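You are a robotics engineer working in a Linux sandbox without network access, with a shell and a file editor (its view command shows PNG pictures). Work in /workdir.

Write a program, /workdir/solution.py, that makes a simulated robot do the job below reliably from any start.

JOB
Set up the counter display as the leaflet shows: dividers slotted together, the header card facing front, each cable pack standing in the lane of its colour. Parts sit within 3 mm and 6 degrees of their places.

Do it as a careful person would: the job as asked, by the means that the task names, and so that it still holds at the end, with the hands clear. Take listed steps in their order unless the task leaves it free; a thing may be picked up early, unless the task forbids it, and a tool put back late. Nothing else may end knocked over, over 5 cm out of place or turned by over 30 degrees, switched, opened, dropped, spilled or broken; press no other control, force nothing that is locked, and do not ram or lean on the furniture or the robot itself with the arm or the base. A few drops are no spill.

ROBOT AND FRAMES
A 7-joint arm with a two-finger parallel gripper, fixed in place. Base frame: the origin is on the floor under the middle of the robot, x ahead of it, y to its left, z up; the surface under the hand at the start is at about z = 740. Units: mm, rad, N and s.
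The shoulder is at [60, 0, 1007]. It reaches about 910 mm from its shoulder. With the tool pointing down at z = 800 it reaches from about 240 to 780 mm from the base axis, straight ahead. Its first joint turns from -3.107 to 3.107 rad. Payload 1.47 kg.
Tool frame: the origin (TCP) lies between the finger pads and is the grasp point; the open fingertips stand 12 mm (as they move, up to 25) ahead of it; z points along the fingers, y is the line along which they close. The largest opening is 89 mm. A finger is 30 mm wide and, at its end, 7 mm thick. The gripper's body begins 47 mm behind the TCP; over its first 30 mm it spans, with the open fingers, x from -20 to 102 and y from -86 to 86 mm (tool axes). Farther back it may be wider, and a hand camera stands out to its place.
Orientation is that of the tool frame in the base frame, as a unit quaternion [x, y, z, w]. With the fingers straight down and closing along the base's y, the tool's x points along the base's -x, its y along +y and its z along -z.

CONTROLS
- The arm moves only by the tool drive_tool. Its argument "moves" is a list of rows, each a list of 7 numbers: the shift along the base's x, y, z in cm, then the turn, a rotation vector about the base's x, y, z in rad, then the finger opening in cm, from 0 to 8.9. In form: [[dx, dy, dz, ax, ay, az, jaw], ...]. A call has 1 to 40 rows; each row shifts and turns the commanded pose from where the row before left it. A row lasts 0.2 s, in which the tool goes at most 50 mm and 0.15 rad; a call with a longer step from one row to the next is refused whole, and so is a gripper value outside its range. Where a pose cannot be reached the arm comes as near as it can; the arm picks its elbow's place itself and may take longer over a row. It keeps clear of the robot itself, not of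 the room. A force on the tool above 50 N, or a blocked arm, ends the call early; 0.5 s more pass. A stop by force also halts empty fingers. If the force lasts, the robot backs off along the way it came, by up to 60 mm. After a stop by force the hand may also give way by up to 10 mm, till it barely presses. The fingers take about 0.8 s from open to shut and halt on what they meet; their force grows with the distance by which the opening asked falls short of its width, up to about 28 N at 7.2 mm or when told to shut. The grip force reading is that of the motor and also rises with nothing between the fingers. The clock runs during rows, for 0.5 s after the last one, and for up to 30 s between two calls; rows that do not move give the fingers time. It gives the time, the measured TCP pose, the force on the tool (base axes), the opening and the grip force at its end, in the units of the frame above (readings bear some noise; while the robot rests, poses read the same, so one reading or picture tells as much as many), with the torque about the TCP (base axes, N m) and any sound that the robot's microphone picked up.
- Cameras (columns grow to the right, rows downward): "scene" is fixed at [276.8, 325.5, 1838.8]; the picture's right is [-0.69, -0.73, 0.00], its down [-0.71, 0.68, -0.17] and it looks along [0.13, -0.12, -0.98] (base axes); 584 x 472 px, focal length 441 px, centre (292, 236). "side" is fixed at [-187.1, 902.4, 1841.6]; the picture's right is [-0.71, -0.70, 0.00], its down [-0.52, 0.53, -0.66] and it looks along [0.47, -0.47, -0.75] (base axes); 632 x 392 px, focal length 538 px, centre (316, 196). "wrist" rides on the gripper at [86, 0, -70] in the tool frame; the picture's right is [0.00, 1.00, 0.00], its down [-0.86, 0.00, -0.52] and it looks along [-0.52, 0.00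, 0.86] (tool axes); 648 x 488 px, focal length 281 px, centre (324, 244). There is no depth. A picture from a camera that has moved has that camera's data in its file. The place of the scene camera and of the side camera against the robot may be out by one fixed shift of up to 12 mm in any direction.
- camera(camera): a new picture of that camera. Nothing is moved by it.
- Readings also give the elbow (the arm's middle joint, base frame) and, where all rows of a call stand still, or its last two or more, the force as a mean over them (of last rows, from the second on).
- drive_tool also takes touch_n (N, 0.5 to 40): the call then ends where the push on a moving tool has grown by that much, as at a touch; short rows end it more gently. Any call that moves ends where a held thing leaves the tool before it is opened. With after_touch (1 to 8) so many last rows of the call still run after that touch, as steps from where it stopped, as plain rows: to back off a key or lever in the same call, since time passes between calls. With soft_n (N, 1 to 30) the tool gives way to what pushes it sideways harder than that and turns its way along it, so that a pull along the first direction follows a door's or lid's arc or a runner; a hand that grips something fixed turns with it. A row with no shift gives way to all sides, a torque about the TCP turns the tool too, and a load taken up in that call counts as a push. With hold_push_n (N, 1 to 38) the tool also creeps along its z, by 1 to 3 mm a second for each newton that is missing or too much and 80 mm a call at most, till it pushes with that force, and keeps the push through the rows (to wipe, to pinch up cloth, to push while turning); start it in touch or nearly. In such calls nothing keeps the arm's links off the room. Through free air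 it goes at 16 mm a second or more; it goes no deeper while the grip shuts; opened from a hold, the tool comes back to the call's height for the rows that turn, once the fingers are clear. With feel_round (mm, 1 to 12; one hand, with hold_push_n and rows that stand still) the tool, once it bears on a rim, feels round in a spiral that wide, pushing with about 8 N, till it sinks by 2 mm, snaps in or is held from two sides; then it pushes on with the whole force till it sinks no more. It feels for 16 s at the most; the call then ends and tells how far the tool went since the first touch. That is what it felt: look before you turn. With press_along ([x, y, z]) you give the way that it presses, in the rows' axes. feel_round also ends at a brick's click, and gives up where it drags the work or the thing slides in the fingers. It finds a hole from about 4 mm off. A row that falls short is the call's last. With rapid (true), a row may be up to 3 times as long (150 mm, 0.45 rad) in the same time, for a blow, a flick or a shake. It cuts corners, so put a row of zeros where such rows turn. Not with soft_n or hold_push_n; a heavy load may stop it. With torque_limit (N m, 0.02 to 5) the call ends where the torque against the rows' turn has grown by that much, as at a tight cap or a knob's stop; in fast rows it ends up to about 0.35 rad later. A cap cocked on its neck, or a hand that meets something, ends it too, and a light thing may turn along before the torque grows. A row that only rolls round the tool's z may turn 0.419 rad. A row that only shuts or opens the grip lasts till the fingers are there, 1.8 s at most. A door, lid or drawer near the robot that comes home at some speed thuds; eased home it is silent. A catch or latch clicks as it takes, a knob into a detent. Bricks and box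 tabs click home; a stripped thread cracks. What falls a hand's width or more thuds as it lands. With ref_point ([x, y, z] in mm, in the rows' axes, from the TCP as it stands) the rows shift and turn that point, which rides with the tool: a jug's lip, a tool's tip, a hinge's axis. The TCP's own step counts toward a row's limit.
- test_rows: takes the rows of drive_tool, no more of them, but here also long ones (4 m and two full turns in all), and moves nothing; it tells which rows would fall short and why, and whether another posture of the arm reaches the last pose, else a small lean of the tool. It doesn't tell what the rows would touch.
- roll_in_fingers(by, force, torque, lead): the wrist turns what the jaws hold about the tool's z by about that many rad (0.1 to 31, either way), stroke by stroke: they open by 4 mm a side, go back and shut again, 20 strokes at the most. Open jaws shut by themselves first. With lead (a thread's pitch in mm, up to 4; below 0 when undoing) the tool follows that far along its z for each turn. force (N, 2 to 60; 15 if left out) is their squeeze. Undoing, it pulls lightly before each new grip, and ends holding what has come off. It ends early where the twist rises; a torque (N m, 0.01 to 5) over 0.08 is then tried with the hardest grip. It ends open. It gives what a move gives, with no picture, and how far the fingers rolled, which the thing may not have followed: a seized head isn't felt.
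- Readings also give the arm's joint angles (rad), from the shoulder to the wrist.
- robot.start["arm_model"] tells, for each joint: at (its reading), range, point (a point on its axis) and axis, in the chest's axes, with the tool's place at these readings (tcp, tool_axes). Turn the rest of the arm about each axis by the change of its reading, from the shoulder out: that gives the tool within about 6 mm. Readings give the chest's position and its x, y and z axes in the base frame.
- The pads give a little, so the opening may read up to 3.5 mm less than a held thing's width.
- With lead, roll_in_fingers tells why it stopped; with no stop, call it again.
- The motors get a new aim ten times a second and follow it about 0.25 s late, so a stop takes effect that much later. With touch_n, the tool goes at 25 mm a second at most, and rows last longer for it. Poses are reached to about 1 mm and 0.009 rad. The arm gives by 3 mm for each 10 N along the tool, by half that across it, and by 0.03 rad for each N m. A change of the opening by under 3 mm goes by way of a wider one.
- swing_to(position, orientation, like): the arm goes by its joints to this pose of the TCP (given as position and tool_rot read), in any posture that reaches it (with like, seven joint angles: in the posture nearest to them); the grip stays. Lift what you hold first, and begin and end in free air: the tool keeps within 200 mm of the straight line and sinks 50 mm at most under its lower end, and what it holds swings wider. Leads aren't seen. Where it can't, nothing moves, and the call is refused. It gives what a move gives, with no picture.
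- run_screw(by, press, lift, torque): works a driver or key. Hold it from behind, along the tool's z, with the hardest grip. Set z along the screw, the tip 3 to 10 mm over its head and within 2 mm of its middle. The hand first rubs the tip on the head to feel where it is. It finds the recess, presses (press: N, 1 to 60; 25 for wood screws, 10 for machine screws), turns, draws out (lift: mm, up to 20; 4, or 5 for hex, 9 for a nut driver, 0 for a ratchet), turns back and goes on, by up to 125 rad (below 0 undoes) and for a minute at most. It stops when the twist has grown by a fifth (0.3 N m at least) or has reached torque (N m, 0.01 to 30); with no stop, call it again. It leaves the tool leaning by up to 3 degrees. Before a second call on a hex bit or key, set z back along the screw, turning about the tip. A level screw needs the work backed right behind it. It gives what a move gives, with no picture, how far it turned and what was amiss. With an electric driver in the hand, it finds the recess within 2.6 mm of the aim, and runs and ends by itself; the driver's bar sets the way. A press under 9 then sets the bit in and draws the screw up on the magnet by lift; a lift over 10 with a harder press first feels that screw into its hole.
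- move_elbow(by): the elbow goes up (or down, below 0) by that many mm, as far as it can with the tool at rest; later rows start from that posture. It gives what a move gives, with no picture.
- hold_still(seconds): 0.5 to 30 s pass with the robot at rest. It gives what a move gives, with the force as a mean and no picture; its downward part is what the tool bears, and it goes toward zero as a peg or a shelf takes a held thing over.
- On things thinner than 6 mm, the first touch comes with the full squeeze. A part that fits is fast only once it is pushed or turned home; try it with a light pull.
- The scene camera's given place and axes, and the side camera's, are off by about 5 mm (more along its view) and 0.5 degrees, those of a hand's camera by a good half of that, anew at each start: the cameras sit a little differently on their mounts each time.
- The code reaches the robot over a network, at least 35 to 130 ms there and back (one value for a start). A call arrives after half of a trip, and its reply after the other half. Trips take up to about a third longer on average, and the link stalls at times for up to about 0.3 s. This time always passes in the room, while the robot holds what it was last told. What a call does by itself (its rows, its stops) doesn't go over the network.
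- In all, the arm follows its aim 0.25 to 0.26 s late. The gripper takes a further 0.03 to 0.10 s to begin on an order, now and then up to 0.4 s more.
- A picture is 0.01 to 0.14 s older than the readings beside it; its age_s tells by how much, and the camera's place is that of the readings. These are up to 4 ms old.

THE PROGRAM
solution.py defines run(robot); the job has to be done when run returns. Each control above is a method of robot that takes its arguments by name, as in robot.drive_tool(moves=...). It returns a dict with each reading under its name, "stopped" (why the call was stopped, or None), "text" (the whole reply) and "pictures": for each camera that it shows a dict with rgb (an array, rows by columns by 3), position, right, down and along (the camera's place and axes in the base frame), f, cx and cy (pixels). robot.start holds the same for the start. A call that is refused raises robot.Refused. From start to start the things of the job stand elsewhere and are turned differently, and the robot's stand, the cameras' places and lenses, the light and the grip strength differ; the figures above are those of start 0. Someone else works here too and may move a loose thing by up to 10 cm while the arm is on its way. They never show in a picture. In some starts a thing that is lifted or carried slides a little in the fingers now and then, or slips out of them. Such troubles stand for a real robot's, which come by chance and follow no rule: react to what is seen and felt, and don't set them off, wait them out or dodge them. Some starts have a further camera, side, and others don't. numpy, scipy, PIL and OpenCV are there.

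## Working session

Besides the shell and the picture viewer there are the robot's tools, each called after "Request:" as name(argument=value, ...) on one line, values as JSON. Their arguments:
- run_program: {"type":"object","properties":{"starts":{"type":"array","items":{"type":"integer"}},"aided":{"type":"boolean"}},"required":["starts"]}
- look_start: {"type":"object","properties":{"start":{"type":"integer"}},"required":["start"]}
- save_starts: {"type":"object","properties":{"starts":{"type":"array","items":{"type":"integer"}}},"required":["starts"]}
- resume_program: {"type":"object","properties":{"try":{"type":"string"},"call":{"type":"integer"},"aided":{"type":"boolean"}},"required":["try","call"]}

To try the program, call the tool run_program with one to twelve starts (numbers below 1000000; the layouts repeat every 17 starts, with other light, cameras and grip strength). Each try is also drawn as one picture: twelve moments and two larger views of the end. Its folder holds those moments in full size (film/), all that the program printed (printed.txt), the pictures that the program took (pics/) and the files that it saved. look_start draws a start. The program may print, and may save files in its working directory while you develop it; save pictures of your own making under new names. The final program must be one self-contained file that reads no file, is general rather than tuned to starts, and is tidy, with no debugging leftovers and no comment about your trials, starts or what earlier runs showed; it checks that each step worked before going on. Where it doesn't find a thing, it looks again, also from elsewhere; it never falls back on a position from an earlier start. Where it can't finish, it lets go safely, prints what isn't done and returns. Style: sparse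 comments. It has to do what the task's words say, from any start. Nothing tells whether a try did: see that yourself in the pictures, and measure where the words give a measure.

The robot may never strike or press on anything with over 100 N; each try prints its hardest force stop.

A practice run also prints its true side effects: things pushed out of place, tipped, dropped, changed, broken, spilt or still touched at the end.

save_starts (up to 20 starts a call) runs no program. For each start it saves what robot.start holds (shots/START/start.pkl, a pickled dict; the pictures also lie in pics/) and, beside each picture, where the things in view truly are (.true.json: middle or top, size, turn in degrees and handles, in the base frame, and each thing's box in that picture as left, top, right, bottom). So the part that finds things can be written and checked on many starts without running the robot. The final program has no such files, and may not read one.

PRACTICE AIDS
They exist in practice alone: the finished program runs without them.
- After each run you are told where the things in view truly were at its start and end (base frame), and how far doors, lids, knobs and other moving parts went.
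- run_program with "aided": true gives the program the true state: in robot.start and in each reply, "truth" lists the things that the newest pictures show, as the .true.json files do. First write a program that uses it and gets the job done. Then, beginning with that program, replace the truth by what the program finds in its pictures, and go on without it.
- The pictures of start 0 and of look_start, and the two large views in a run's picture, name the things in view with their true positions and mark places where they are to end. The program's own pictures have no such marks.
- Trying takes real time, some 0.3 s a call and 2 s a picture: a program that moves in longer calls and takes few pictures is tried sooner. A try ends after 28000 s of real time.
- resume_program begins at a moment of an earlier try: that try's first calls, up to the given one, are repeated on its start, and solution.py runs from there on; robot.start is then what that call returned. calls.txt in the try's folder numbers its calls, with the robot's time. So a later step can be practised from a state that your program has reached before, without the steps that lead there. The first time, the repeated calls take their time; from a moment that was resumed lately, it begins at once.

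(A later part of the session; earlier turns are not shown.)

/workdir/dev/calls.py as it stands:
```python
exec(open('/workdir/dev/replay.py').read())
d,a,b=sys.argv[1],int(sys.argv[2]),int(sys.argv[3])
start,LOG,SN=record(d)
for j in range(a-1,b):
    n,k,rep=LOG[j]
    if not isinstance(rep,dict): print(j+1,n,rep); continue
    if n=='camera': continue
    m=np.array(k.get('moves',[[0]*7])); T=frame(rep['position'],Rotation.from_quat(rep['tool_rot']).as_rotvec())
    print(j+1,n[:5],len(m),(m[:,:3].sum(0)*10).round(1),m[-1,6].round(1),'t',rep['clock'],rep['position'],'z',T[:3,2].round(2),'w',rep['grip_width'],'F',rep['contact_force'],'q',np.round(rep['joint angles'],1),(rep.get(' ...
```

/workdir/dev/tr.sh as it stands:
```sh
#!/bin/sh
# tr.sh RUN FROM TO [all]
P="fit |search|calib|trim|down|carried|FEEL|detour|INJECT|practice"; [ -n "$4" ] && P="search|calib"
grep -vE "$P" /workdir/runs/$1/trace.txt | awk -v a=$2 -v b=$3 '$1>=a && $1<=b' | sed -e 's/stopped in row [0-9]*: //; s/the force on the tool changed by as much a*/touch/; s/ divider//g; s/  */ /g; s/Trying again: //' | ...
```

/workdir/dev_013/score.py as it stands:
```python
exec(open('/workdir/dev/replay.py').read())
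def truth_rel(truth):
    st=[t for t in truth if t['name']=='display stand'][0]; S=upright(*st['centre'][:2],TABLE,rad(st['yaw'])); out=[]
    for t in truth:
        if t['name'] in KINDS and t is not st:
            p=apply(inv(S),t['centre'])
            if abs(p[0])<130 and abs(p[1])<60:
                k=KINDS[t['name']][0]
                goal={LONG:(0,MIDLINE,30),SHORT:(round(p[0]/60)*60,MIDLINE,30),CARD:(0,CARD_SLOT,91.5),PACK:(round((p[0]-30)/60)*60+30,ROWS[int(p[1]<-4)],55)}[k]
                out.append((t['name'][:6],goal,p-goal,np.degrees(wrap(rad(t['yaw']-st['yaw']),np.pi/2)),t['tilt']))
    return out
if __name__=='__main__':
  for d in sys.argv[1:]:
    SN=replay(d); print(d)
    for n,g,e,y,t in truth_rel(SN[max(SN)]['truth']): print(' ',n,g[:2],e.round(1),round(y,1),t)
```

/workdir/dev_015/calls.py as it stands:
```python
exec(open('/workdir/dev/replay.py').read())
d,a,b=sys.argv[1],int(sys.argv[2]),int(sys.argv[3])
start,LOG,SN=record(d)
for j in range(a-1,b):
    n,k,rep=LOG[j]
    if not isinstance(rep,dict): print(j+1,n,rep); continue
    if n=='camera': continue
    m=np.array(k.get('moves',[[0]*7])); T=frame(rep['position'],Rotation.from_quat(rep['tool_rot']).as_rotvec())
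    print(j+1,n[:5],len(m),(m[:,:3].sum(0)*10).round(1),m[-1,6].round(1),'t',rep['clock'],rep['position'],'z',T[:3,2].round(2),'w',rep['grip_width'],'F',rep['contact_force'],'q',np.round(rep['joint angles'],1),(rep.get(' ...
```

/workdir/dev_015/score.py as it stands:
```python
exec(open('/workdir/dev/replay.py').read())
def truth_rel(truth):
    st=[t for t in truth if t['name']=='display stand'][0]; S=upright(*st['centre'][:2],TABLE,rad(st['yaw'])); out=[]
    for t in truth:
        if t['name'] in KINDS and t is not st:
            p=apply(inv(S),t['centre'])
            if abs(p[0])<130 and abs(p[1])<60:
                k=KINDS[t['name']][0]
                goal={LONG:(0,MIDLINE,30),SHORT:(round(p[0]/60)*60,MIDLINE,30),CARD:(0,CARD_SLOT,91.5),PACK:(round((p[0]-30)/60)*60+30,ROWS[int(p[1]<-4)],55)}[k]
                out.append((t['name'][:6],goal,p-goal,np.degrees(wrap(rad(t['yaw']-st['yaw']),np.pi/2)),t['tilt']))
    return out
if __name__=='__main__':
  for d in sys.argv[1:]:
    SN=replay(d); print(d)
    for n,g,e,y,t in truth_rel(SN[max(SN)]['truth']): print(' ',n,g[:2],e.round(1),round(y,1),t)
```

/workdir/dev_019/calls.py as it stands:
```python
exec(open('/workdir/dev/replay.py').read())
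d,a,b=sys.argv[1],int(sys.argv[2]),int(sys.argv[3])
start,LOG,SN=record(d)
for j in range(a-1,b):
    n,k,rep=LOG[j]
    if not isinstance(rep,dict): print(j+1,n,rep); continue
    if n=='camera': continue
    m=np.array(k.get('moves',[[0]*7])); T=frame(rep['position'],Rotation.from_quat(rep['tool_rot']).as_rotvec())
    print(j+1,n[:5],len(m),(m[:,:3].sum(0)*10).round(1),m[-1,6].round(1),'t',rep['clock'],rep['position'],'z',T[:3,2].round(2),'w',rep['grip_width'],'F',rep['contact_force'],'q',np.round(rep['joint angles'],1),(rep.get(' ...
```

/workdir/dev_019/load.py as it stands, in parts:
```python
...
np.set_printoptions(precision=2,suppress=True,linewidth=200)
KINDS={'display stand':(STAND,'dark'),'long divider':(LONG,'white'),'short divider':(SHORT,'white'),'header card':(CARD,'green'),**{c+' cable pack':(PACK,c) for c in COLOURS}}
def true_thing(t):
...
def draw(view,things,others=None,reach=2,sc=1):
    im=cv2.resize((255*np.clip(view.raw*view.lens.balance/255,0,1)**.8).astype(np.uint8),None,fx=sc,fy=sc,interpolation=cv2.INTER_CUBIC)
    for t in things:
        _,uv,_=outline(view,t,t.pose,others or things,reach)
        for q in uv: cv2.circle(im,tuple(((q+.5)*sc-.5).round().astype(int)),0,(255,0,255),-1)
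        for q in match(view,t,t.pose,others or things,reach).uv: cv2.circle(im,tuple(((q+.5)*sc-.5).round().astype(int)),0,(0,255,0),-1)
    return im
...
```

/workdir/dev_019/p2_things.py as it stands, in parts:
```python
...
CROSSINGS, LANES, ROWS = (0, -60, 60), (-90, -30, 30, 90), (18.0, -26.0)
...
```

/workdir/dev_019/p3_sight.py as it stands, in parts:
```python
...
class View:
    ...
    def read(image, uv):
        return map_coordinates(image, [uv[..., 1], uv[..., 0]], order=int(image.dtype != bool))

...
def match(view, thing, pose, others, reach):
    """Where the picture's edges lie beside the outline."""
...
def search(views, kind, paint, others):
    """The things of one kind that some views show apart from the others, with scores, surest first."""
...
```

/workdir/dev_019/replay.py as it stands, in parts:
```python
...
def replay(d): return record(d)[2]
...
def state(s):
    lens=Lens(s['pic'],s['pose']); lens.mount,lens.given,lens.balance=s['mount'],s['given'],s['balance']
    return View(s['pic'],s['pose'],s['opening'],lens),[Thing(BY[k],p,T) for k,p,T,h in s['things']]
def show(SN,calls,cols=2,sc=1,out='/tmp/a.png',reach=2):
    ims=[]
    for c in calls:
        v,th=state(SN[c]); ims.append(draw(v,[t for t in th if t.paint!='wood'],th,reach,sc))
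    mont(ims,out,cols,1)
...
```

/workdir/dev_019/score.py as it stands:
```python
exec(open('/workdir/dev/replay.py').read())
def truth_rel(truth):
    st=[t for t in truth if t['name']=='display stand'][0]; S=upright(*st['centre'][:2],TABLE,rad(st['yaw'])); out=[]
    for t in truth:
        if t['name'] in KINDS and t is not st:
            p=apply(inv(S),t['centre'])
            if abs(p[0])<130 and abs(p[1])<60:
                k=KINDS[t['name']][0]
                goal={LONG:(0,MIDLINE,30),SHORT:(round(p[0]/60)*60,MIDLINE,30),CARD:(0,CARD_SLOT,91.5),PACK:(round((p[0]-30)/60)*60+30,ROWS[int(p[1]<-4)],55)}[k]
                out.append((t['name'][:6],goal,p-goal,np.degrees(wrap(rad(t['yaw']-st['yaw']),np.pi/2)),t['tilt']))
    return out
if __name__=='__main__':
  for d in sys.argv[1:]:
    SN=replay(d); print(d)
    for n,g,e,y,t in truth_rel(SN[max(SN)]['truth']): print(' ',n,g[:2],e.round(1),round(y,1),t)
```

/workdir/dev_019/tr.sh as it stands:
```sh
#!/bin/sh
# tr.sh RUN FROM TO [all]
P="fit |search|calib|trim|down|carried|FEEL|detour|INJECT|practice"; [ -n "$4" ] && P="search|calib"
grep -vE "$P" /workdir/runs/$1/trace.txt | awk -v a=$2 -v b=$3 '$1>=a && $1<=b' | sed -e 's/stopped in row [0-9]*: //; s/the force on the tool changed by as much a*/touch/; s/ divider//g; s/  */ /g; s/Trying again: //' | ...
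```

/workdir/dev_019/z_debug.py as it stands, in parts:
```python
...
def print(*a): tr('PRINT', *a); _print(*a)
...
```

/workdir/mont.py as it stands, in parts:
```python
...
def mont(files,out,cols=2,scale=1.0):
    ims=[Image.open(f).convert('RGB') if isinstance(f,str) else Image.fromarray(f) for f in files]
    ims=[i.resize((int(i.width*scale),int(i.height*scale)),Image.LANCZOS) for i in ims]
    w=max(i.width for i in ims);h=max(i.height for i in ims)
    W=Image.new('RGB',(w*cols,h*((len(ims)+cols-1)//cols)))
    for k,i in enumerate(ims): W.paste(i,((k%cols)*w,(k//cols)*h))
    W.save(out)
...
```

View /workdir/runs/020_start136/film.png

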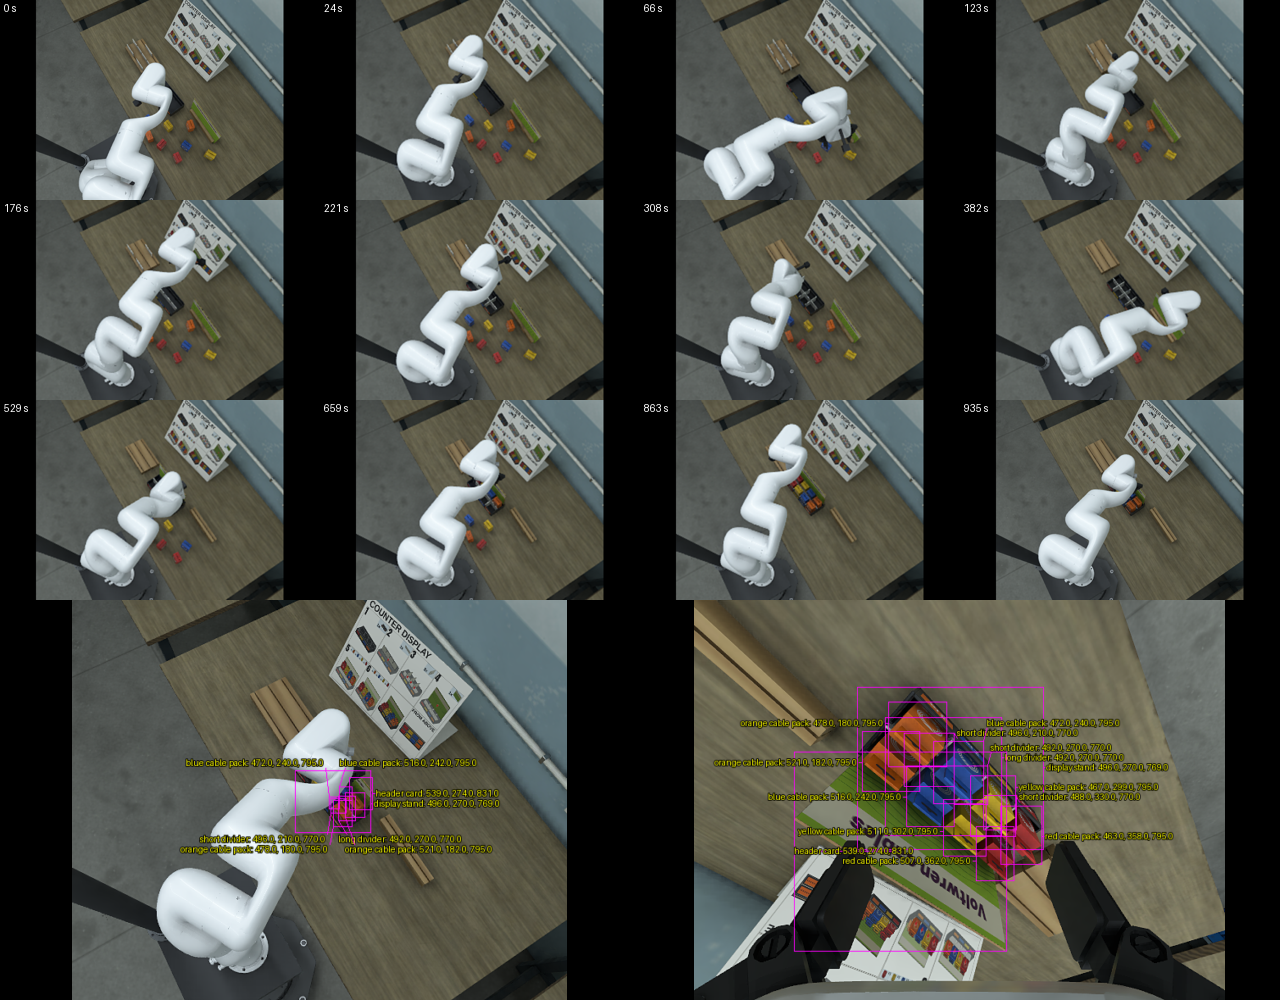

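```bash
cd /workdir && cat dev/load.py; ls runs | cut -c1-3 | uniq -c; cat > dev/packs.py <<'E'
exec(open('/workdir/dev/score.py').read().split("if __name__")[0])
import re
rows=[]
for d in sys.argv[1:]:
    d=os.path.basename(d)
    try: SN=replay(d)
    except Exception as e: continue
    t=SN[max(SN)].get('truth')
    if not t or not any(q['name']=='display stand' for q in t): continue
    R=[r for r in truth_rel(t) if r[0][:3] in('red','yel','blu','ora') and r[4]<5]
    if len(R)<7: continue
    E=np.array([[*r[2][:2],r[3],r[1][1],r[1][0]] for r in R]); rows.append(E)
    print(d,'mean',E[:,:2].mean(0).round(1),'sd',E[:,:3].std(0).round(1),'max',np.hypot(*E[:,:2].T).max().round(1),np.abs(E[:,2]).max().round())
E=np.vstack(rows); print(len(E))
for y in ROWS: e=E[E[:,3]==y]; print(y,e[:,:3].mean(0).round(2),e[:,:3].std(0).round(2))
for x in LANES: e=E[E[:,4]==x]; print(x,e[:,:3].mean(0).round(2),e[:,:3].std(0).round(2))
E
python dev/packs.py runs/013_* runs/014_* runs/015_* runs/016_* runs/019_*
```

```text
import pickle,glob,sys,time; sys.path.insert(0,'/workdir')
from mont import mont
for _f in sorted(glob.glob('/workdir/dev/p[1-9]_*.py')): exec(compile(open(_f).read(),_f,'exec'))
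np.set_printoptions(precision=2,suppress=True,linewidth=200)
KINDS={'display stand':(STAND,'dark'),'long divider':(LONG,'white'),'short divider':(SHORT,'white'),'header card':(CARD,'green'),**{c+' cable pack':(PACK,c) for c in COLOURS}}
def true_thing(t):
    k,p=KINDS[t['name']]; return Thing(k,p,upright(*t['centre'][:2],t['foot_top_z'][0],rad(t['yaw'])))
def draw(view,things,others=None,reach=2,sc=1):
    im=cv2.resize((255*np.clip(view.raw*view.lens.balance/255,0,1)**.8).astype(np.uint8),None,fx=sc,fy=sc,interpolation=cv2.INTER_CUBIC)
    for t in things:
        _,uv,_=outline(view,t,t.pose,others or things,reach)
        for q in uv: cv2.circle(im,tuple(((q+.5)*sc-.5).round().astype(int)),0,(255,0,255),-1)
        for q in match(view,t,t.pose,others or things,reach).uv: cv2.circle(im,tuple(((q+.5)*sc-.5).round().astype(int)),0,(0,255,0),-1)
    return im
def boot(log,mode=0):
    if mode:
        P=[frame(l['pic']['position'],Rotation.from_matrix(np.transpose([l['pic'][n] for n in ('right','down','along')])).as_rotvec()) for l in log]
        x=np.linalg.lstsq(np.vstack([np.hstack([l['pose'][:3,:3],np.eye(3)]) for l in log]),np.hstack([p[:3,3]-l['pose'][:3,3] for p,l in zip(P,log)]),rcond=None)[0]
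        M=frame(x[:3],np.mean([turn_of(inv(l['pose'])@p) for p,l in zip(P,log)],0))
        log=[dict(l,pose=between(l['pose'],shifted(p,-x[3:])@inv(M),mode)) for p,l in zip(P,log)]
    lens=Lens(log[0]['pic'],log[0]['pose']); V=[View(l['pic'],l['pose'],l['opening'],lens) for l in log]
    S=[v for v,l in zip(V,log) if l['tag']=='survey']; C=[v for v,l in zip(V,log) if l['tag']=='stand']; lens.set_balance(S)
    R=search(S,STAND,'dark',[],3); st=R[0][1]
    L=[read_labels(C,st.pose@upright(0,0,0,t))[1] for t in (0,np.pi)]; k=int(np.argmax(L)); st.pose=st.pose@upright(0,0,0,k*np.pi)
    st.riders=[Thing(LABEL,c,st.pose@frame((x,-49.75,0))) for x,c in zip(LANES,COLOURS)]
    calibrate(lens,C+S,st); [v.refresh() for v in V]
    return lens,V,S,C,st,R,L,k
      1 002
      1 003
      1 004
      1 005
      2 006
     10 007
      1 008
      1 009
      6 010
      1 011
      8 012
      8 013
      6 014
     10 015
     10 016
     12 017
     12 018
     12 019
      4 020
013_start19 mean [-0.2 -0.4] sd [0.6 1.1 1.1] max 2.6 3.0
013_start28 mean [-0.3 -0.1] sd [0.8 0.5 0.7] max 1.9 1.0
013_start49 mean [-0.4 -0.5] sd [0.7 0.5 1.8] max 1.8 3.0
014_start19 mean [-0.4  0.1] sd [0.7 0.9 1. ] max 1.8 3.0
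014_start33 mean [-0.7 -0.1] sd [0.8 0.8 2. ] max 1.6 4.0
014_start34 mean [-0.8  0.2] sd [0.7 1.2 1.4] max 2.3 2.0
014_start44 mean [-0.5 -0.6] sd [0.2 0.7 1.6] max 1.6 2.0
015_start52 mean [ 0.9 -0.6] sd [0.8 0.5 1.6] max 2.6 3.0
015_start55 mean [-0.3 -0.6] sd [0.5 0.7 1.8] max 1.3 4.0
015_start58 mean [-0.2  0.1] sd [0.4 1.3 1.7] max 2.2 3.0
015_start59 mean [ 0.2 -0. ] sd [0.4 1.1 2.2] max 2.0 3.0
015_start64 mean [ 0.5 -0.6] sd [0.7 0.9 1. ] max 2.6 2.0
015_start65 mean [ 0.2 -0.1] sd [0.6 0.8 0.7] max 2.0 2.0
019_start119 mean [-0.2 -0.1] sd [0.5 0.9 1.4] max 1.8 2.0
019_start120 mean [-0.1 -1.2] sd [0.6 0.6 2.3] max 2.1 4.0
019_start121 mean [ 0.5 -0.8] sd [1.7 0.9 1.3] max 3.3 2.0
019_start122 mean [-0.1 -1. ] sd [0.5 1.1 1.3] max 3.0 2.0
019_start123 mean [-0.4  0.7] sd [0.6 0.8 1.5] max 2.3 3.0
019_start124 mean [ 0.5 -0.3] sd [0.6 0.8 2.1] max 1.6 3.0
019_start127 mean [-0.4 -0.2] sd [0.5 0.8 1.7] max 2.2 3.0
019_start128 mean [-0.3 -0.6] sd [0.7 0.3 1.1] max 1.5 2.0
019_start132 mean [0.1 0.1] sd [0.6 0.7 1.9] max 1.4 3.0
174
18.0 [-0.02 -0.31  0.17] [0.74 0.97 1.8 ]
-26.0 [-0.17 -0.32  0.02] [0.86 0.93 1.56]
-90 [-0.08 -0.96 -0.68] [0.76 0.83 2.  ]
-30 [ 0.02 -0.44 -0.02] [0.87 0.84 1.7 ]
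30 [-0.03  0.33 -0.07] [0.82 0.78 1.14]
90 [-0.3  -0.18  1.16] [0.74 0.88 1.19]
```

```bash
cd /workdir && sh dev/tr.sh 019_start122 250 330 all | cut -c1-150 | head -90
```

```text
253 stop: practice: the held thing left the tool [ 0.1 0.3 -0.4] [ 322.7 477.9 1037.5]
253 PRINT the part slipped out.
255 seated [ 62.8 37.6 124. 0.2 -0.6 0.6] w 0.10
272 fit stand 0.77 [-0. -0.2 0. -0. -0. -0.1]
272 LOCATE header card 4 0.57 [379.4 444.6 822. ] up [-0. 30. 95.] TRUE [-0.4 -0.6 2. ] 18
288 LOCATE header card 4 0.69 [379.3 444. 821.1] up [ 0. 30. 95.] TRUE [-0.3 0. 2.9] 18
288 fit red cable pack 0.82 [-0.4 -0.2 0.3 0. 0. -0.2]
288 fit yellow cable pack 0.95 [-0.6 -0.3 0.1 0. 0. -0. ]
288 fit blue cable pack 0.98 [-0.1 0.1 -0. 0. 0. 0.7]
288 REVIEW header card [379.3 444. 821.1] up [ 0. 30. 95.] TRUE [-0.3 0. 2.9] 18
288 PLAN header card | header card [379. 444. 821.] tilts 20 10 w 3 to [253. 497. 832.] [0. 0. 1.]
291 trim [-0.4 -0.4 -0.2 0.2 0.1 -0.1]
293 trim [-0.1 -0.1 0.4 -0.3 0.1 -0.1]
294 held 2.70 [-0. -0.9 -0. -0.4 0.1 -0.1]
299 carried 130
300 fit stand 0.92 [ 0.2 0.2 0. -0. 0. -0.1]
302 fit stand 0.82 [-0.7 0.5 0. -0. 0. -0. ]
307 trim [ 0.4 1.4 -0.6 0.4 -0.1 0.3]
323 down [ 0.1 -0.4 -0.1 -0.2 -0.1 -0.3] [-0.2 0.1 -0.7] [ 0. -1. 4.]
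324 stop: touch [-0.6 0.1 -0.1] [254.2 495.9 921.1]
324 seated [ 1.5 -0.5 7.6 0.1 -0.2 -0.2] w 2.50
```

```bash
cd /workdir && grep INSPECT runs/019_start122/trace.txt | tail -12; python dev/score.py 019_start122; python dev/calls.py 019_start122 300 325 0 | cut -c1-170
```

```text
472 INSPECT yellow pack, back row True [-0.1  0.6  0.   0.   0.   0.7]
472 INSPECT blue pack, back row True [ 0.5 -0.3  0.  -0.   0.   0.6]
472 INSPECT orange pack, back row True [ 0.3 -1.6  0.   0.  -0.   2.1]
657 INSPECT header card True [-0.3 -2.1 -0.   1.8  0.  -0.1]
657 INSPECT red pack, back row True [-0.9 -2.3 -0.  -0.   0.  -2.1]
657 INSPECT yellow pack, back row True [-0.   0.7 -0.   0.   0.   0.2]
657 INSPECT blue pack, back row True [ 0.4 -0.2  0.  -0.   0.   0.4]
657 INSPECT orange pack, back row True [ 0.4 -1.7 -0.   0.  -0.   2.3]
657 INSPECT red pack, front row True [ 0.5 -0.9 -0.  -0.   0.  -2. ]
657 INSPECT yellow pack, front row True [ 0.6  2.1 -0.   0.  -0.  -2.5]
657 INSPECT blue pack, front row True [ 0.2 -0.8 -0.   0.  -0.   2.6]
657 INSPECT orange pack, front row True [ 0.4 -1.2 -0.   0.  -0.   0.5]
019_start122
  long d (0, -4.0) [ 0.1 -0.2  0. ] 0.0 0
  short  (0, -4.0) [ 0.1 -0.2  0. ] 0.0 0
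  short  (60, -4.0) [ 0.3 -0.3  0. ] 0.0 0
  short  (-60, -4.0) [ 0.7 -0.9  0. ] 0.0 0
  header (0, 44.3) [-0.1 -1.9 -0.5] 0.0 1
  red ca (-90, -26.0) [ 0.4 -1.2  0. ] -1.0 0
  red ca (-90, 18.0) [-1.1 -2.8  0. ] -1.0 0
  yellow (-30, -26.0) [ 0.6 -2.6  0. ] -1.0 0
  yellow (-30, 18.0) [-0.3 -0.7  0. ] 2.0 0
  blue c (30, 18.0) [-0.2  0.7  0. ] 1.0 0
  blue c (30, -26.0) [-0.1 -0.5  0. ] 2.0 0
  orange (90, 18.0) [-0.  -0.7  0. ] 2.0 0
  orange (90, -26.0) [ 0.1 -0.6  0. ] 0.0 0
301 drive 5 [  0.4  -0.1 -53.8] 0.0 t 512.5 [252.6, 496.7, 985.1] z [-0.12  0.12 -0.99] w 2.7 F [0.1, 0.1, -0.6] q [ 1.1  0.1  0.   1.8  0.2  1.1 -1.3]  
303 drive 1 [1.2 0.3 0.4] 0.0 t 513.6 [255.1, 496.6, 985.6] z [-0.12  0.13 -0.98] w 2.7 F [-0.6, -0.6, -0.4] q [ 1.1  0.2  0.   1.8  0.2  1.1 -1.3]  
304 drive 1 [-0.8  0.4 -0.1] 0.0 t 514.7 [253.3, 498.0, 986.2] z [-0.12  0.12 -0.99] w 2.7 F [-0.8, -0.3, -0.1] q [ 1.1  0.2  0.   1.8  0.2  1.1 -1.3]  
305 drive 1 [ 0.7 -0.7 -0.7] 0.0 t 515.4 [254.5, 496.9, 986.3] z [-0.12  0.13 -0.98] w 2.7 F [0.8, -0.6, -1.0] q [ 1.1  0.2  0.   1.8  0.2  1.1 -1.3]  
306 drive 1 [-0.3  0.2 -0.8] 0.0 t 516.2 [254.5, 497.1, 985.0] z [-0.12  0.12 -0.99] w 2.7 F [1.2, -0.7, -0.2] q [ 1.1  0.2  0.   1.8  0.2  1.1 -1.3]  
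307 drive 1 [-0.3 -0.   0.5] 0.0 t 517.0 [254.3, 497.0, 984.9] z [-0.11  0.13 -0.98] w 2.7 F [-0.2, 0.4, -1.3] q [ 1.1  0.1  0.   1.8  0.2  1.1 -1.3]  
308 drive 2 [-0.1  0.  -2.5] 0.0 t 518.0 [254.0, 497.1, 982.9] z [-0.12  0.13 -0.98] w 2.7 F [0.2, -0.3, -0.2] q [ 1.1  0.2  0.   1.8  0.2  1.1 -1.3]  
309 drive 3 [ 0.1 -0.  -3. ] 0.0 t 519.1 [253.7, 497.1, 980.3] z [-0.12  0.13 -0.98] w 2.7 F [0.1, -0.7, -0.7] q [ 1.1  0.2  0.   1.8  0.2  1.1 -1.3]  
310 drive 2 [ 0.2 -0.  -2.9] 0.0 t 520.1 [254.6, 496.4, 976.7] z [-0.12  0.13 -0.98] w 2.7 F [0.8, -0.1, -1.1] q [ 1.1  0.2  0.   1.8  0.2  1.1 -1.3]  
311 drive 2 [-0.2  0.3 -1.8] 0.0 t 521.1 [254.2, 497.7, 975.6] z [-0.12  0.13 -0.98] w 2.7 F [-0.7, 0.3, -0.3] q [ 1.1  0.2  0.   1.8  0.2  1.1 -1.3]  
312 drive 3 [-0.  -0.3 -3.2] 0.0 t 522.2 [254.0, 496.9, 971.3] z [-0.11  0.12 -0.99] w 2.7 F [0.3, -0.2, -0.9] q [ 1.1  0.2  0.   1.9  0.2  1.1 -1.3]  
313 drive 1 [ 0.1  0.1 -1.4] 0.0 t 523.0 [253.7, 496.9, 970.2] z [-0.12  0.12 -0.99] w 2.7 F [0.6, -0.5, -0.4] q [ 1.1  0.2  0.   1.9  0.2  1.1 -1.3]  
314 drive 2 [ 0.2  0.1 -2.8] 0.0 t 524.0 [254.2, 496.6, 967.1] z [-0.12  0.13 -0.98] w 2.7 F [-0.2, 0.2, -0.6] q [ 1.1  0.2  0.   1.9  0.2  1.1 -1.3]  
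315 drive 2 [-0.   0.2 -2.2] 0.0 t 525.0 [254.1, 496.6, 965.6] z [-0.12  0.13 -0.98] w 2.7 F [0.5, 0.4, 0.0] q [ 1.1  0.2  0.   1.9  0.2  1.1 -1.3]  
316 drive 3 [ 0.   0.2 -3.2] 0.0 t 526.1 [254.1, 497.4, 960.7] z [-0.12  0.12 -0.99] w 2.7 F [-0.2, 0.1, 0.4] q [ 1.1  0.2  0.   1.9  0.2  1.  -1.3]  
317 drive 1 [ 0.  -0.2 -0.8] 0.0 t 526.9 [254.0, 496.8, 961.2] z [-0.12  0.12 -0.99] w 2.7 F [0.0, -0.2, -0.4] q [ 1.1  0.2  0.   1.9  0.2  1.  -1.3]  
318 drive 3 [ 0.1  0.1 -3.8] 0.0 t 528.1 [255.3, 497.1, 957.7] z [-0.12  0.13 -0.98] w 2.7 F [-0.1, -0.2, -0.1] q [ 1.1  0.2  0.   1.9  0.2  1.  -1.3]  
319 drive 2 [-0.6 -0.  -2.8] 0.0 t 529.0 [255.1, 497.5, 957.4] z [-0.12  0.14 -0.98] w 2.7 F [0.8, -1.5, 2.5] q [ 1.1  0.2  0.   1.9  0.2  1.  -1.3]  
320 drive 4 [-0.5 -0.2 -5. ] 0.0 t 530.4 [253.8, 497.2, 949.9] z [-0.12  0.12 -0.99] w 2.7 F [-0.3, -0.2, -1.2] q [ 1.1  0.2  0.   1.9  0.2  1.  -1.3]  
321 drive 1 [ 0.2 -0.1  0. ] 0.0 t 531.2 [253.8, 497.1, 950.0] z [-0.12  0.12 -0.98] w 2.7 F [-0.5, -1.1, -0.4] q [ 1.1  0.2  0.   1.9  0.2  1.  -1.3]  
322 drive 2 [ 0.2 -0.  -2.6] 0.0 t 532.2 [253.6, 496.4, 946.4] z [-0.12  0.13 -0.98] w 3.2 F [1.3, 0.9, 0.0] q [ 1.1  0.2  0.   1.9  0.2  1.  -1.3]  
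323 drive 1 [ 0.3  0.3 -0.9] 0.0 t 532.9 [254.2, 497.4, 945.4] z [-0.12  0.12 -0.99] w 2.5 F [-0.2, 0.1, -0.7] q [ 1.1  0.2  0.   1.9  0.2  1.  -1.3]  
324 drive 30 [  0.   0. -36.] 0.0 t 538.6 [254.2, 495.9, 921.1] z [-0.12  0.13 -0.99] w 2.5 F [-0.6, 0.1, -0.1] q [ 1.1  0.2  0.1  1.9  0.2  0.9 -1.3]  
325 drive 1 [0. 0. 0.] 1.0 t 539.6 [253.5, 496.7, 921.0] z [-0.11  0.12 -0.99] w 9.8 F [0.0, -0.7, 0.9] q [ 1.1  0.2  0.1  1.9  0.2  0.9 -1.3]  
```

```bash
cd /workdir && cat > dev/packs2.py <<'E'
import sys,re,numpy as np
np.set_printoptions(precision=1,suppress=True,linewidth=200)
def vec(l): return np.array([float(x) for x in re.findall(r'\[([^\]]*)\]',l)[-1].split()])
R=[];C=[]
for d in sys.argv[1:]:
    try: L=open(d+'/trace.txt').read().split('\n')
    except: continue
    cur={};name=None
    for l in L:
        w=l.split(' ',1)[-1].strip()
        if w.startswith('PLAN'): name=w[5:].split('|')[0].strip(); cur[name]=dict(fits=[],plan=w)
        elif name and w.startswith('fit') and 'pack' in w and 'held' in cur[name] and 'seated' not in cur[name]: cur[name]['fits'].append(vec(w))
        elif name and w.startswith('held'): cur[name]['held']=1
        elif name and w.startswith('seated'): cur[name]['seated']=vec(w)
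        elif w.startswith('INSPECT'):
            n=re.match(r'INSPECT (.*) (True|False)',w).group(1)
            if n in cur and 'seated' in cur[n] and 'done' not in cur[n]:
                c=cur[n]; c['done']=1
                if 'pack' in n and c['fits']: R.append((d[-8:],n,np.sum(c['fits'],0),c['seated'],vec(w),re.search(r'tilts (\d+) (\d+)',c['plan']).groups()))
                if 'card' in n: C.append((d[-8:],c['seated'],vec(w)))
if __name__=='__main__':
    F,S,I=(np.array([r[k] for r in R]) for k in (2,3,4)); print(len(R))
    print('hold',F.mean(0).round(2),F.std(0).round(2)); print('seat',S.mean(0).round(2),S.std(0).round(2)); print('insp',I.mean(0).round(2),I.std(0).round(2)); print('diff',(I-S).mean(0).round(2),(I-S).std(0).round(2))
    np.set_printoptions(precision=2)
    print(np.corrcoef(np.hstack([(I-S)[:,[0,1,5]],S,F]).T)[:3,3:])
    np.set_printoptions(precision=1)
    for r in R:
        if np.hypot(*r[4][:2])>1.9 or abs(r[4][5])>3.5: print(r[0],r[1][:18],*r[2:])
    for c in C: print(*c)
E
python dev/packs2.py runs/015_* runs/019_* runs/014_*
```

```text
75
hold [-0.1  0.2 -1.9  0.2  0.1  0. ] [0.5 0.9 1.7 1.  0.3 0.3]
seat [-0.1 -0.1 -1.3 -0.   0.   0. ] [0.6 0.7 1.2 0.2 0.1 0.2]
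insp [ 0.1 -0.1  0.   0.   0.   0.4] [0.9 1.3 0.  0.  0.  2.1]
diff [ 0.1  0.   1.3  0.  -0.   0.3] [0.8 1.2 1.2 0.2 0.1 2.1]
[[-0.17 -0.05  0.01 -0.07  0.    0.1  -0.22 -0.1  -0.    0.18  0.23  0.11]
 [ 0.1  -0.16 -0.08 -0.06 -0.12 -0.13 -0.16 -0.54  0.22  0.8   0.26  0.06]
 [ 0.05 -0.22  0.04 -0.26 -0.03  0.03 -0.16 -0.19  0.29 -0.09  0.15 -0.3 ]]
start119 yellow pack, back  [ 0.4  0.2 -1.9 -1.5 -0.2 -0.1] [-0.4 -0.8 -2.1 -0.5  0.1  0.1] [-0.7 -1.9 -0.   0.  -0.   2.6] ('11', '11')
start120 red pack, front ro [ 0.4 -0.3 -1.8  1.3 -0.3 -0.1] [-0.7  2.2 -1.8  0.3 -0.   0.1] [-0.5  3.9  0.  -0.   0.  -2.7] ('11', '11')
start120 orange pack, front [-0.2  0.  -1.6 -0.5  0.  -0.3] [-0.5 -0.4 -1.1 -0.1  0.1  0.3] [-0.3 -1.4  0.  -0.   0.   3.6] ('11', '11')
start120 red pack, front ro [-0.1 -2.2 -3.2  1.9  0.   0.1] [-0.5  0.  -2.6 -0.1  0.1  0.2] [-0.4  2.3  0.  -0.   0.  -4.3] ('11', '11')
start121 red pack, back row [-0.3  0.5 -2.2 -1.2  0.3  0.2] [ 0.3 -0.9 -1.8 -0.   0.  -0.1] [ 0.4 -2.3 -0.  -0.  -0.  -1.3] ('11', '11')
start121 red pack, front ro [-0.1  3.2 -7.6 -0.3  0.   0.3] [ 0.2  0.9 -2.9  0.3 -0.1 -0.3] [-3.3  0.4  0.  -0.  -0.  -6.6] ('11', '11')
start121 yellow pack, front [ 0.   1.3 -4.7 -0.2  0.   0.2] [-0.6  0.8 -2.4  0.1 -0.1  0.1] [ 2.8 -0.6  0.  -0.  -0.  -1.4] ('11', '11')
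start121 blue pack, front r [ 0.4  0.2 -1.1 -0.1 -0.3  0.4] [-1.3 -0.6 -1.7 -0.2  0.   0.4] [-1.4 -1.4  0.   0.   0.   1.7] ('20', '20')
start121 red pack, back row [ 0.7  0.5 -1.8 -0.9 -0.4  0.3] [-0.1 -0.8 -2.6 -0.3  0.   0.2] [-0.2 -2.   0.   0.   0.   1.2] ('11', '11')
start121 red pack, front ro [-0.1 -1.7 -2.3  1.8 -0.1 -0.4] [ 1.2 -0.4 -3.2 -0.2 -0.1  0.2] [ 1.7  1.3  0.  -0.  -0.   2.6] ('11', '11')
start122 red pack, back row [ 0.1  0.7 -2.1 -1.  -0.1  0. ] [-0.8 -0.6 -2.5  0.1  0.1  0.1] [-0.8 -2.2  0.  -0.  -0.  -1.8] ('11', '11')
start122 yellow pack, front [ 0.6 -0.8 -1.8  0.7 -0.4  0.6] [ 0.3  0.2 -2.4  0.2 -0.  -0.2] [ 0.6  2.1 -0.   0.  -0.  -2.5] ('11', '11')
start123 red pack, front ro [ 0.4  0.5 -1.7 -1.  -0.3  0.7] [-1.8 -0.8 -2.1 -0.   0.1  0.1] [-1.9 -2.6  0.   0.   0.   0.1] ('0', '0')
start123 orange pack, front [-0.1  0.3 -1.1 -0.5 -0.1 -0.6] [-0.5 -0.8 -0.8  0.1  0.   0. ] [ 0.1 -2.3  0.  -0.  -0.   2.6] ('11', '11')
start124 red pack, front ro [-0.1  5.1 -8.   1.   0.1  0.3] [-0.4 -1.  -1.9 -0.   0.1  0.1] [ 0.5 -2.4  0.   0.  -0.  -3. ] ('11', '11')
start124 yellow pack, front [-0.7  0.8 -1.3 -1.1  0.5 -0.3] [ 0.6  0.3 -0.8  0.  -0.   0.1] [ 2.  -0.5  0.  -0.   0.   0.5] ('11', '11')
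start127 red pack, back row [-0.3 -0.3 -1.6  1.6  0.1 -0.2] [ 0.4 -0.2  1.9 -0.1 -0.2 -0.1] [ 1.6  1.4 -0.   0.  -0.   2.1] ('11', '11')
start128 red pack, back row [ 0.3  0.3 -1.5  1.9 -0.1  0.3] [-0.7  0.2 -1.5  0.   0.1 -0.1] [-0.7  2.2  0.   0.  -0.  -3.7] ('11', '11')
start128 red pack, back row [-0.2  0.  -2.4  2.2  0.3  1.1] [ 0.8 -0.7 -1.9  0.  -0.2  0. ] [ 1.6  2.1  0.  -0.   0.   2.8] ('11', '11')
start132 orange pack, back  [-0.4  0.1 -2.4  0.   0.1  0.5] [ 0.2  0.6 -2.2  0.2 -0.2 -0.2] [ 2.1  0.9 -0.   0.  -0.  -0.2] ('11', '11')
start119 [-0.2  0.2  0.6  0.   0.1 -0.1] [-0.4 -0.3  0.  -0.1 -0.   0. ]
start120 [ 0.   0.9 -0.3  0.2 -0.  -0.1] [ 0.1 -0.5  0.   0.4  0.  -0.1]
start121 [ 0.2  0.8 -0.5  0.1 -0.1  0. ] [ 0.5 -0.7  0.   0.7  0.   0.2]
start122 [ 1.5 -0.5  7.6  0.1 -0.2 -0.2] [-0.6 -2.   0.   1.7 -0.  -0. ]
start123 [-0.6 -1.  -0.2 -0.4  0.2 -0. ] [ 0.5 -1.1 -0.   0.5 -0.   0.1]
start124 [-0.3  0.1 -0.9 -0.   0.1  0.3] [-0.6 -0.8  0.   0.1  0.   0. ]
start126 [ 0.2  0.5 -1.4 -0.  -0.  -0.3] [-0.1 -2.7  0.   2.   0.  -0. ]
start126 [0.3 1.2 0.1 0.1 0.  0.1] [-0.2  0.1 -0.  -0.5 -0.   0.1]
start127 [-0.5 -1.  -0.6 -0.1 -0.2  0.2] [ 0.2 -1.7  0.  -0.  -0.  -0.1]
start128 [-0.3 -0.2 -0.5 -0.   0.   0.1] [-0.7 -0.8 -0.   0.3 -0.  -0. ]
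start132 [-0.3 -1.1 -0.4 -0.3  0.  -0. ] [-1.2 -0.8 -0.   0.  -0.   0.1]
```

```bash
cd /workdir && cat >> dev/packs2.py <<'E'
    np.set_printoptions(precision=2)
    A=np.c_[F,S[:,[0,1,2,5]],np.ones(len(F))]
    for k in (0,1,5):
        x=np.linalg.lstsq(A,I[:,k],rcond=None)[0]; print(k,x,(I[:,k]-A@x).std())
    for c in ('red','yellow','blue','orange'):
        m=[r[1].startswith(c) for r in R]; print(c,F[m].mean(0),F[m].std(0),(I-S)[m].std(0))
E
python dev/packs2.py runs/015_* runs/019_* runs/014_* | tail -7; grep -nE "PLAN red|fit red|seated|INSPECT red" runs/019_start128/trace.txt | sed -n '6,30p' | cut -c1-140
```

```text
0 [-0.31 -0.06 -0.02  0.12  0.    0.31  0.82 -0.01  0.05  0.51  0.09] 0.7171895205728298
1 [ 0.51 -0.47  0.02  0.78  0.76  0.33  0.03  0.93  0.   -0.31 -0.03] 0.5903713434314041
5 [-0.5  -0.14  0.29 -0.39  0.25 -1.43  0.36 -0.68 -0.14  1.31  0.69] 1.8164535861365698
red [ 0.04  0.35 -2.51  0.26 -0.02  0.13] [0.42 1.45 1.7  1.36 0.29 0.32] [0.88 1.56 1.81 0.17 0.13 2.41]
yellow [-0.33 -0.14 -1.59  0.24  0.27  0.02] [0.48 0.65 0.88 1.13 0.34 0.28] [0.93 1.14 1.   0.18 0.11 1.55]
blue [-0.11  0.15 -1.16  0.32  0.09  0.05] [0.51 0.31 1.38 0.41 0.33 0.29] [0.43 0.49 0.55 0.19 0.18 1.42]
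orange [-0.03  0.22 -2.   -0.01 -0.02 -0.22] [0.43 0.35 2.1  0.79 0.3  0.4 ] [0.56 1.07 0.65 0.12 0.16 1.1 ]
101:273   seated [-0.7 -0.7 -0.3 -0.1  0.3 -0.1] w 39.10
102:276 PLAN red pack, back row | red cable pack [ 485. -165.  791.] tilts 11 11 w 40 to [453. 169. 796.] [-0. -0.  1.]
103:279   fit red cable pack 0.99 [ 0.1 -0.3  0.5  0.   0.   0.6]
107:289   fit red cable pack 0.95 [-0.  -0.3 -1.4  1.2  0.1 -0.1]
109:291   fit red cable pack 0.97 [ 0.3  0.6 -0.1  0.7 -0.2  0.4]
114:295   seated [-0.7  0.2 -1.5  0.   0.1 -0.1] w 38.70
127:317   seated [ 0.7 -0.8 -0.9  0.1 -0.2 -0.4] w 39.20
135:330   seated [-359.8  306.1  125.5   -0.1    0.1  -30.3] w 27.80
150:384   seated [-0.8 -1.1 -0.8  0.1  0.2 -0.3] w 39.30
153:394   fit red cable pack 0.92 [-0.7  2.2  0.   0.  -0.  -3.7]
158:394 INSPECT red pack, back row True [-0.7  2.2  0.   0.  -0.  -3.7]
173:410   seated [-0.3  0.  -0.4  0.1  0.1  0.3] w 39.10
174:413 PLAN red pack, front row | red cable pack [ 379. -158.  791.] tilts 11 11 w 40 to [422. 139. 796.] [-0. -0.  1.]
175:416   fit red cable pack 0.99 [-0.2  0.4  0.4  0.   0.   1. ]
181:425   seated [-77.7  88.5 124.8  -0.    0.  -22.6] w 27.90
199:483   seated [ 0.1 -1.  -1.3  0.1  0.   0.2] w 39.30
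212:507   seated [ 0.1  0.5 -0.7 -0.2  0.2 -0.1] w 39.30
222:525   seated [ 0.3 -0.1 -0.4 -0.1  0.1 -0. ] w 29.30
224:543   fit red cable pack 0.77 [ 0.3 -0.3  0.4  0.   0.   0.1]
225:543 PLAN red pack, front row | red cable pack [440. -70. 791.] tilts 11 11 w 40 to [422. 140. 796.] [0. 0. 1.]
226:547   fit red cable pack 0.97 [ 0.2  0.2  0.2  0.   0.  -0.1]
230:555   fit red cable pack 0.95 [ 0.3 -0.2 -1.8 -1.6 -0.4 -0.2]
232:557   fit red cable pack 0.99 [-0.2  0.1  0.2  0.3  0.3  0.2]
236:562   seated [ 0.   0.3 -1.2  0.2  0.1  0.1] w 39.10
239:572   fit red cable pack 0.76 [ 0.1 -0.7  0.   0.  -0.  -2.9]
```

```bash
cd /workdir && cat > /tmp/s.py <<'E'
exec(open('/workdir/dev/replay.py').read())
SN=replay('019_start128'); ims=[]
for c in (289,291,555,557):
    v,th=state(SN[c]); h=[t for t,q in zip(th,SN[c]['things']) if q[3]]
    ims.append(draw(v,h,h,2,3)[3*130:3*400,3*210:3*440])
mont(ims,'/tmp/a.png',4,.55)
E
python /tmp/s.py
```

```text
(no output)
```

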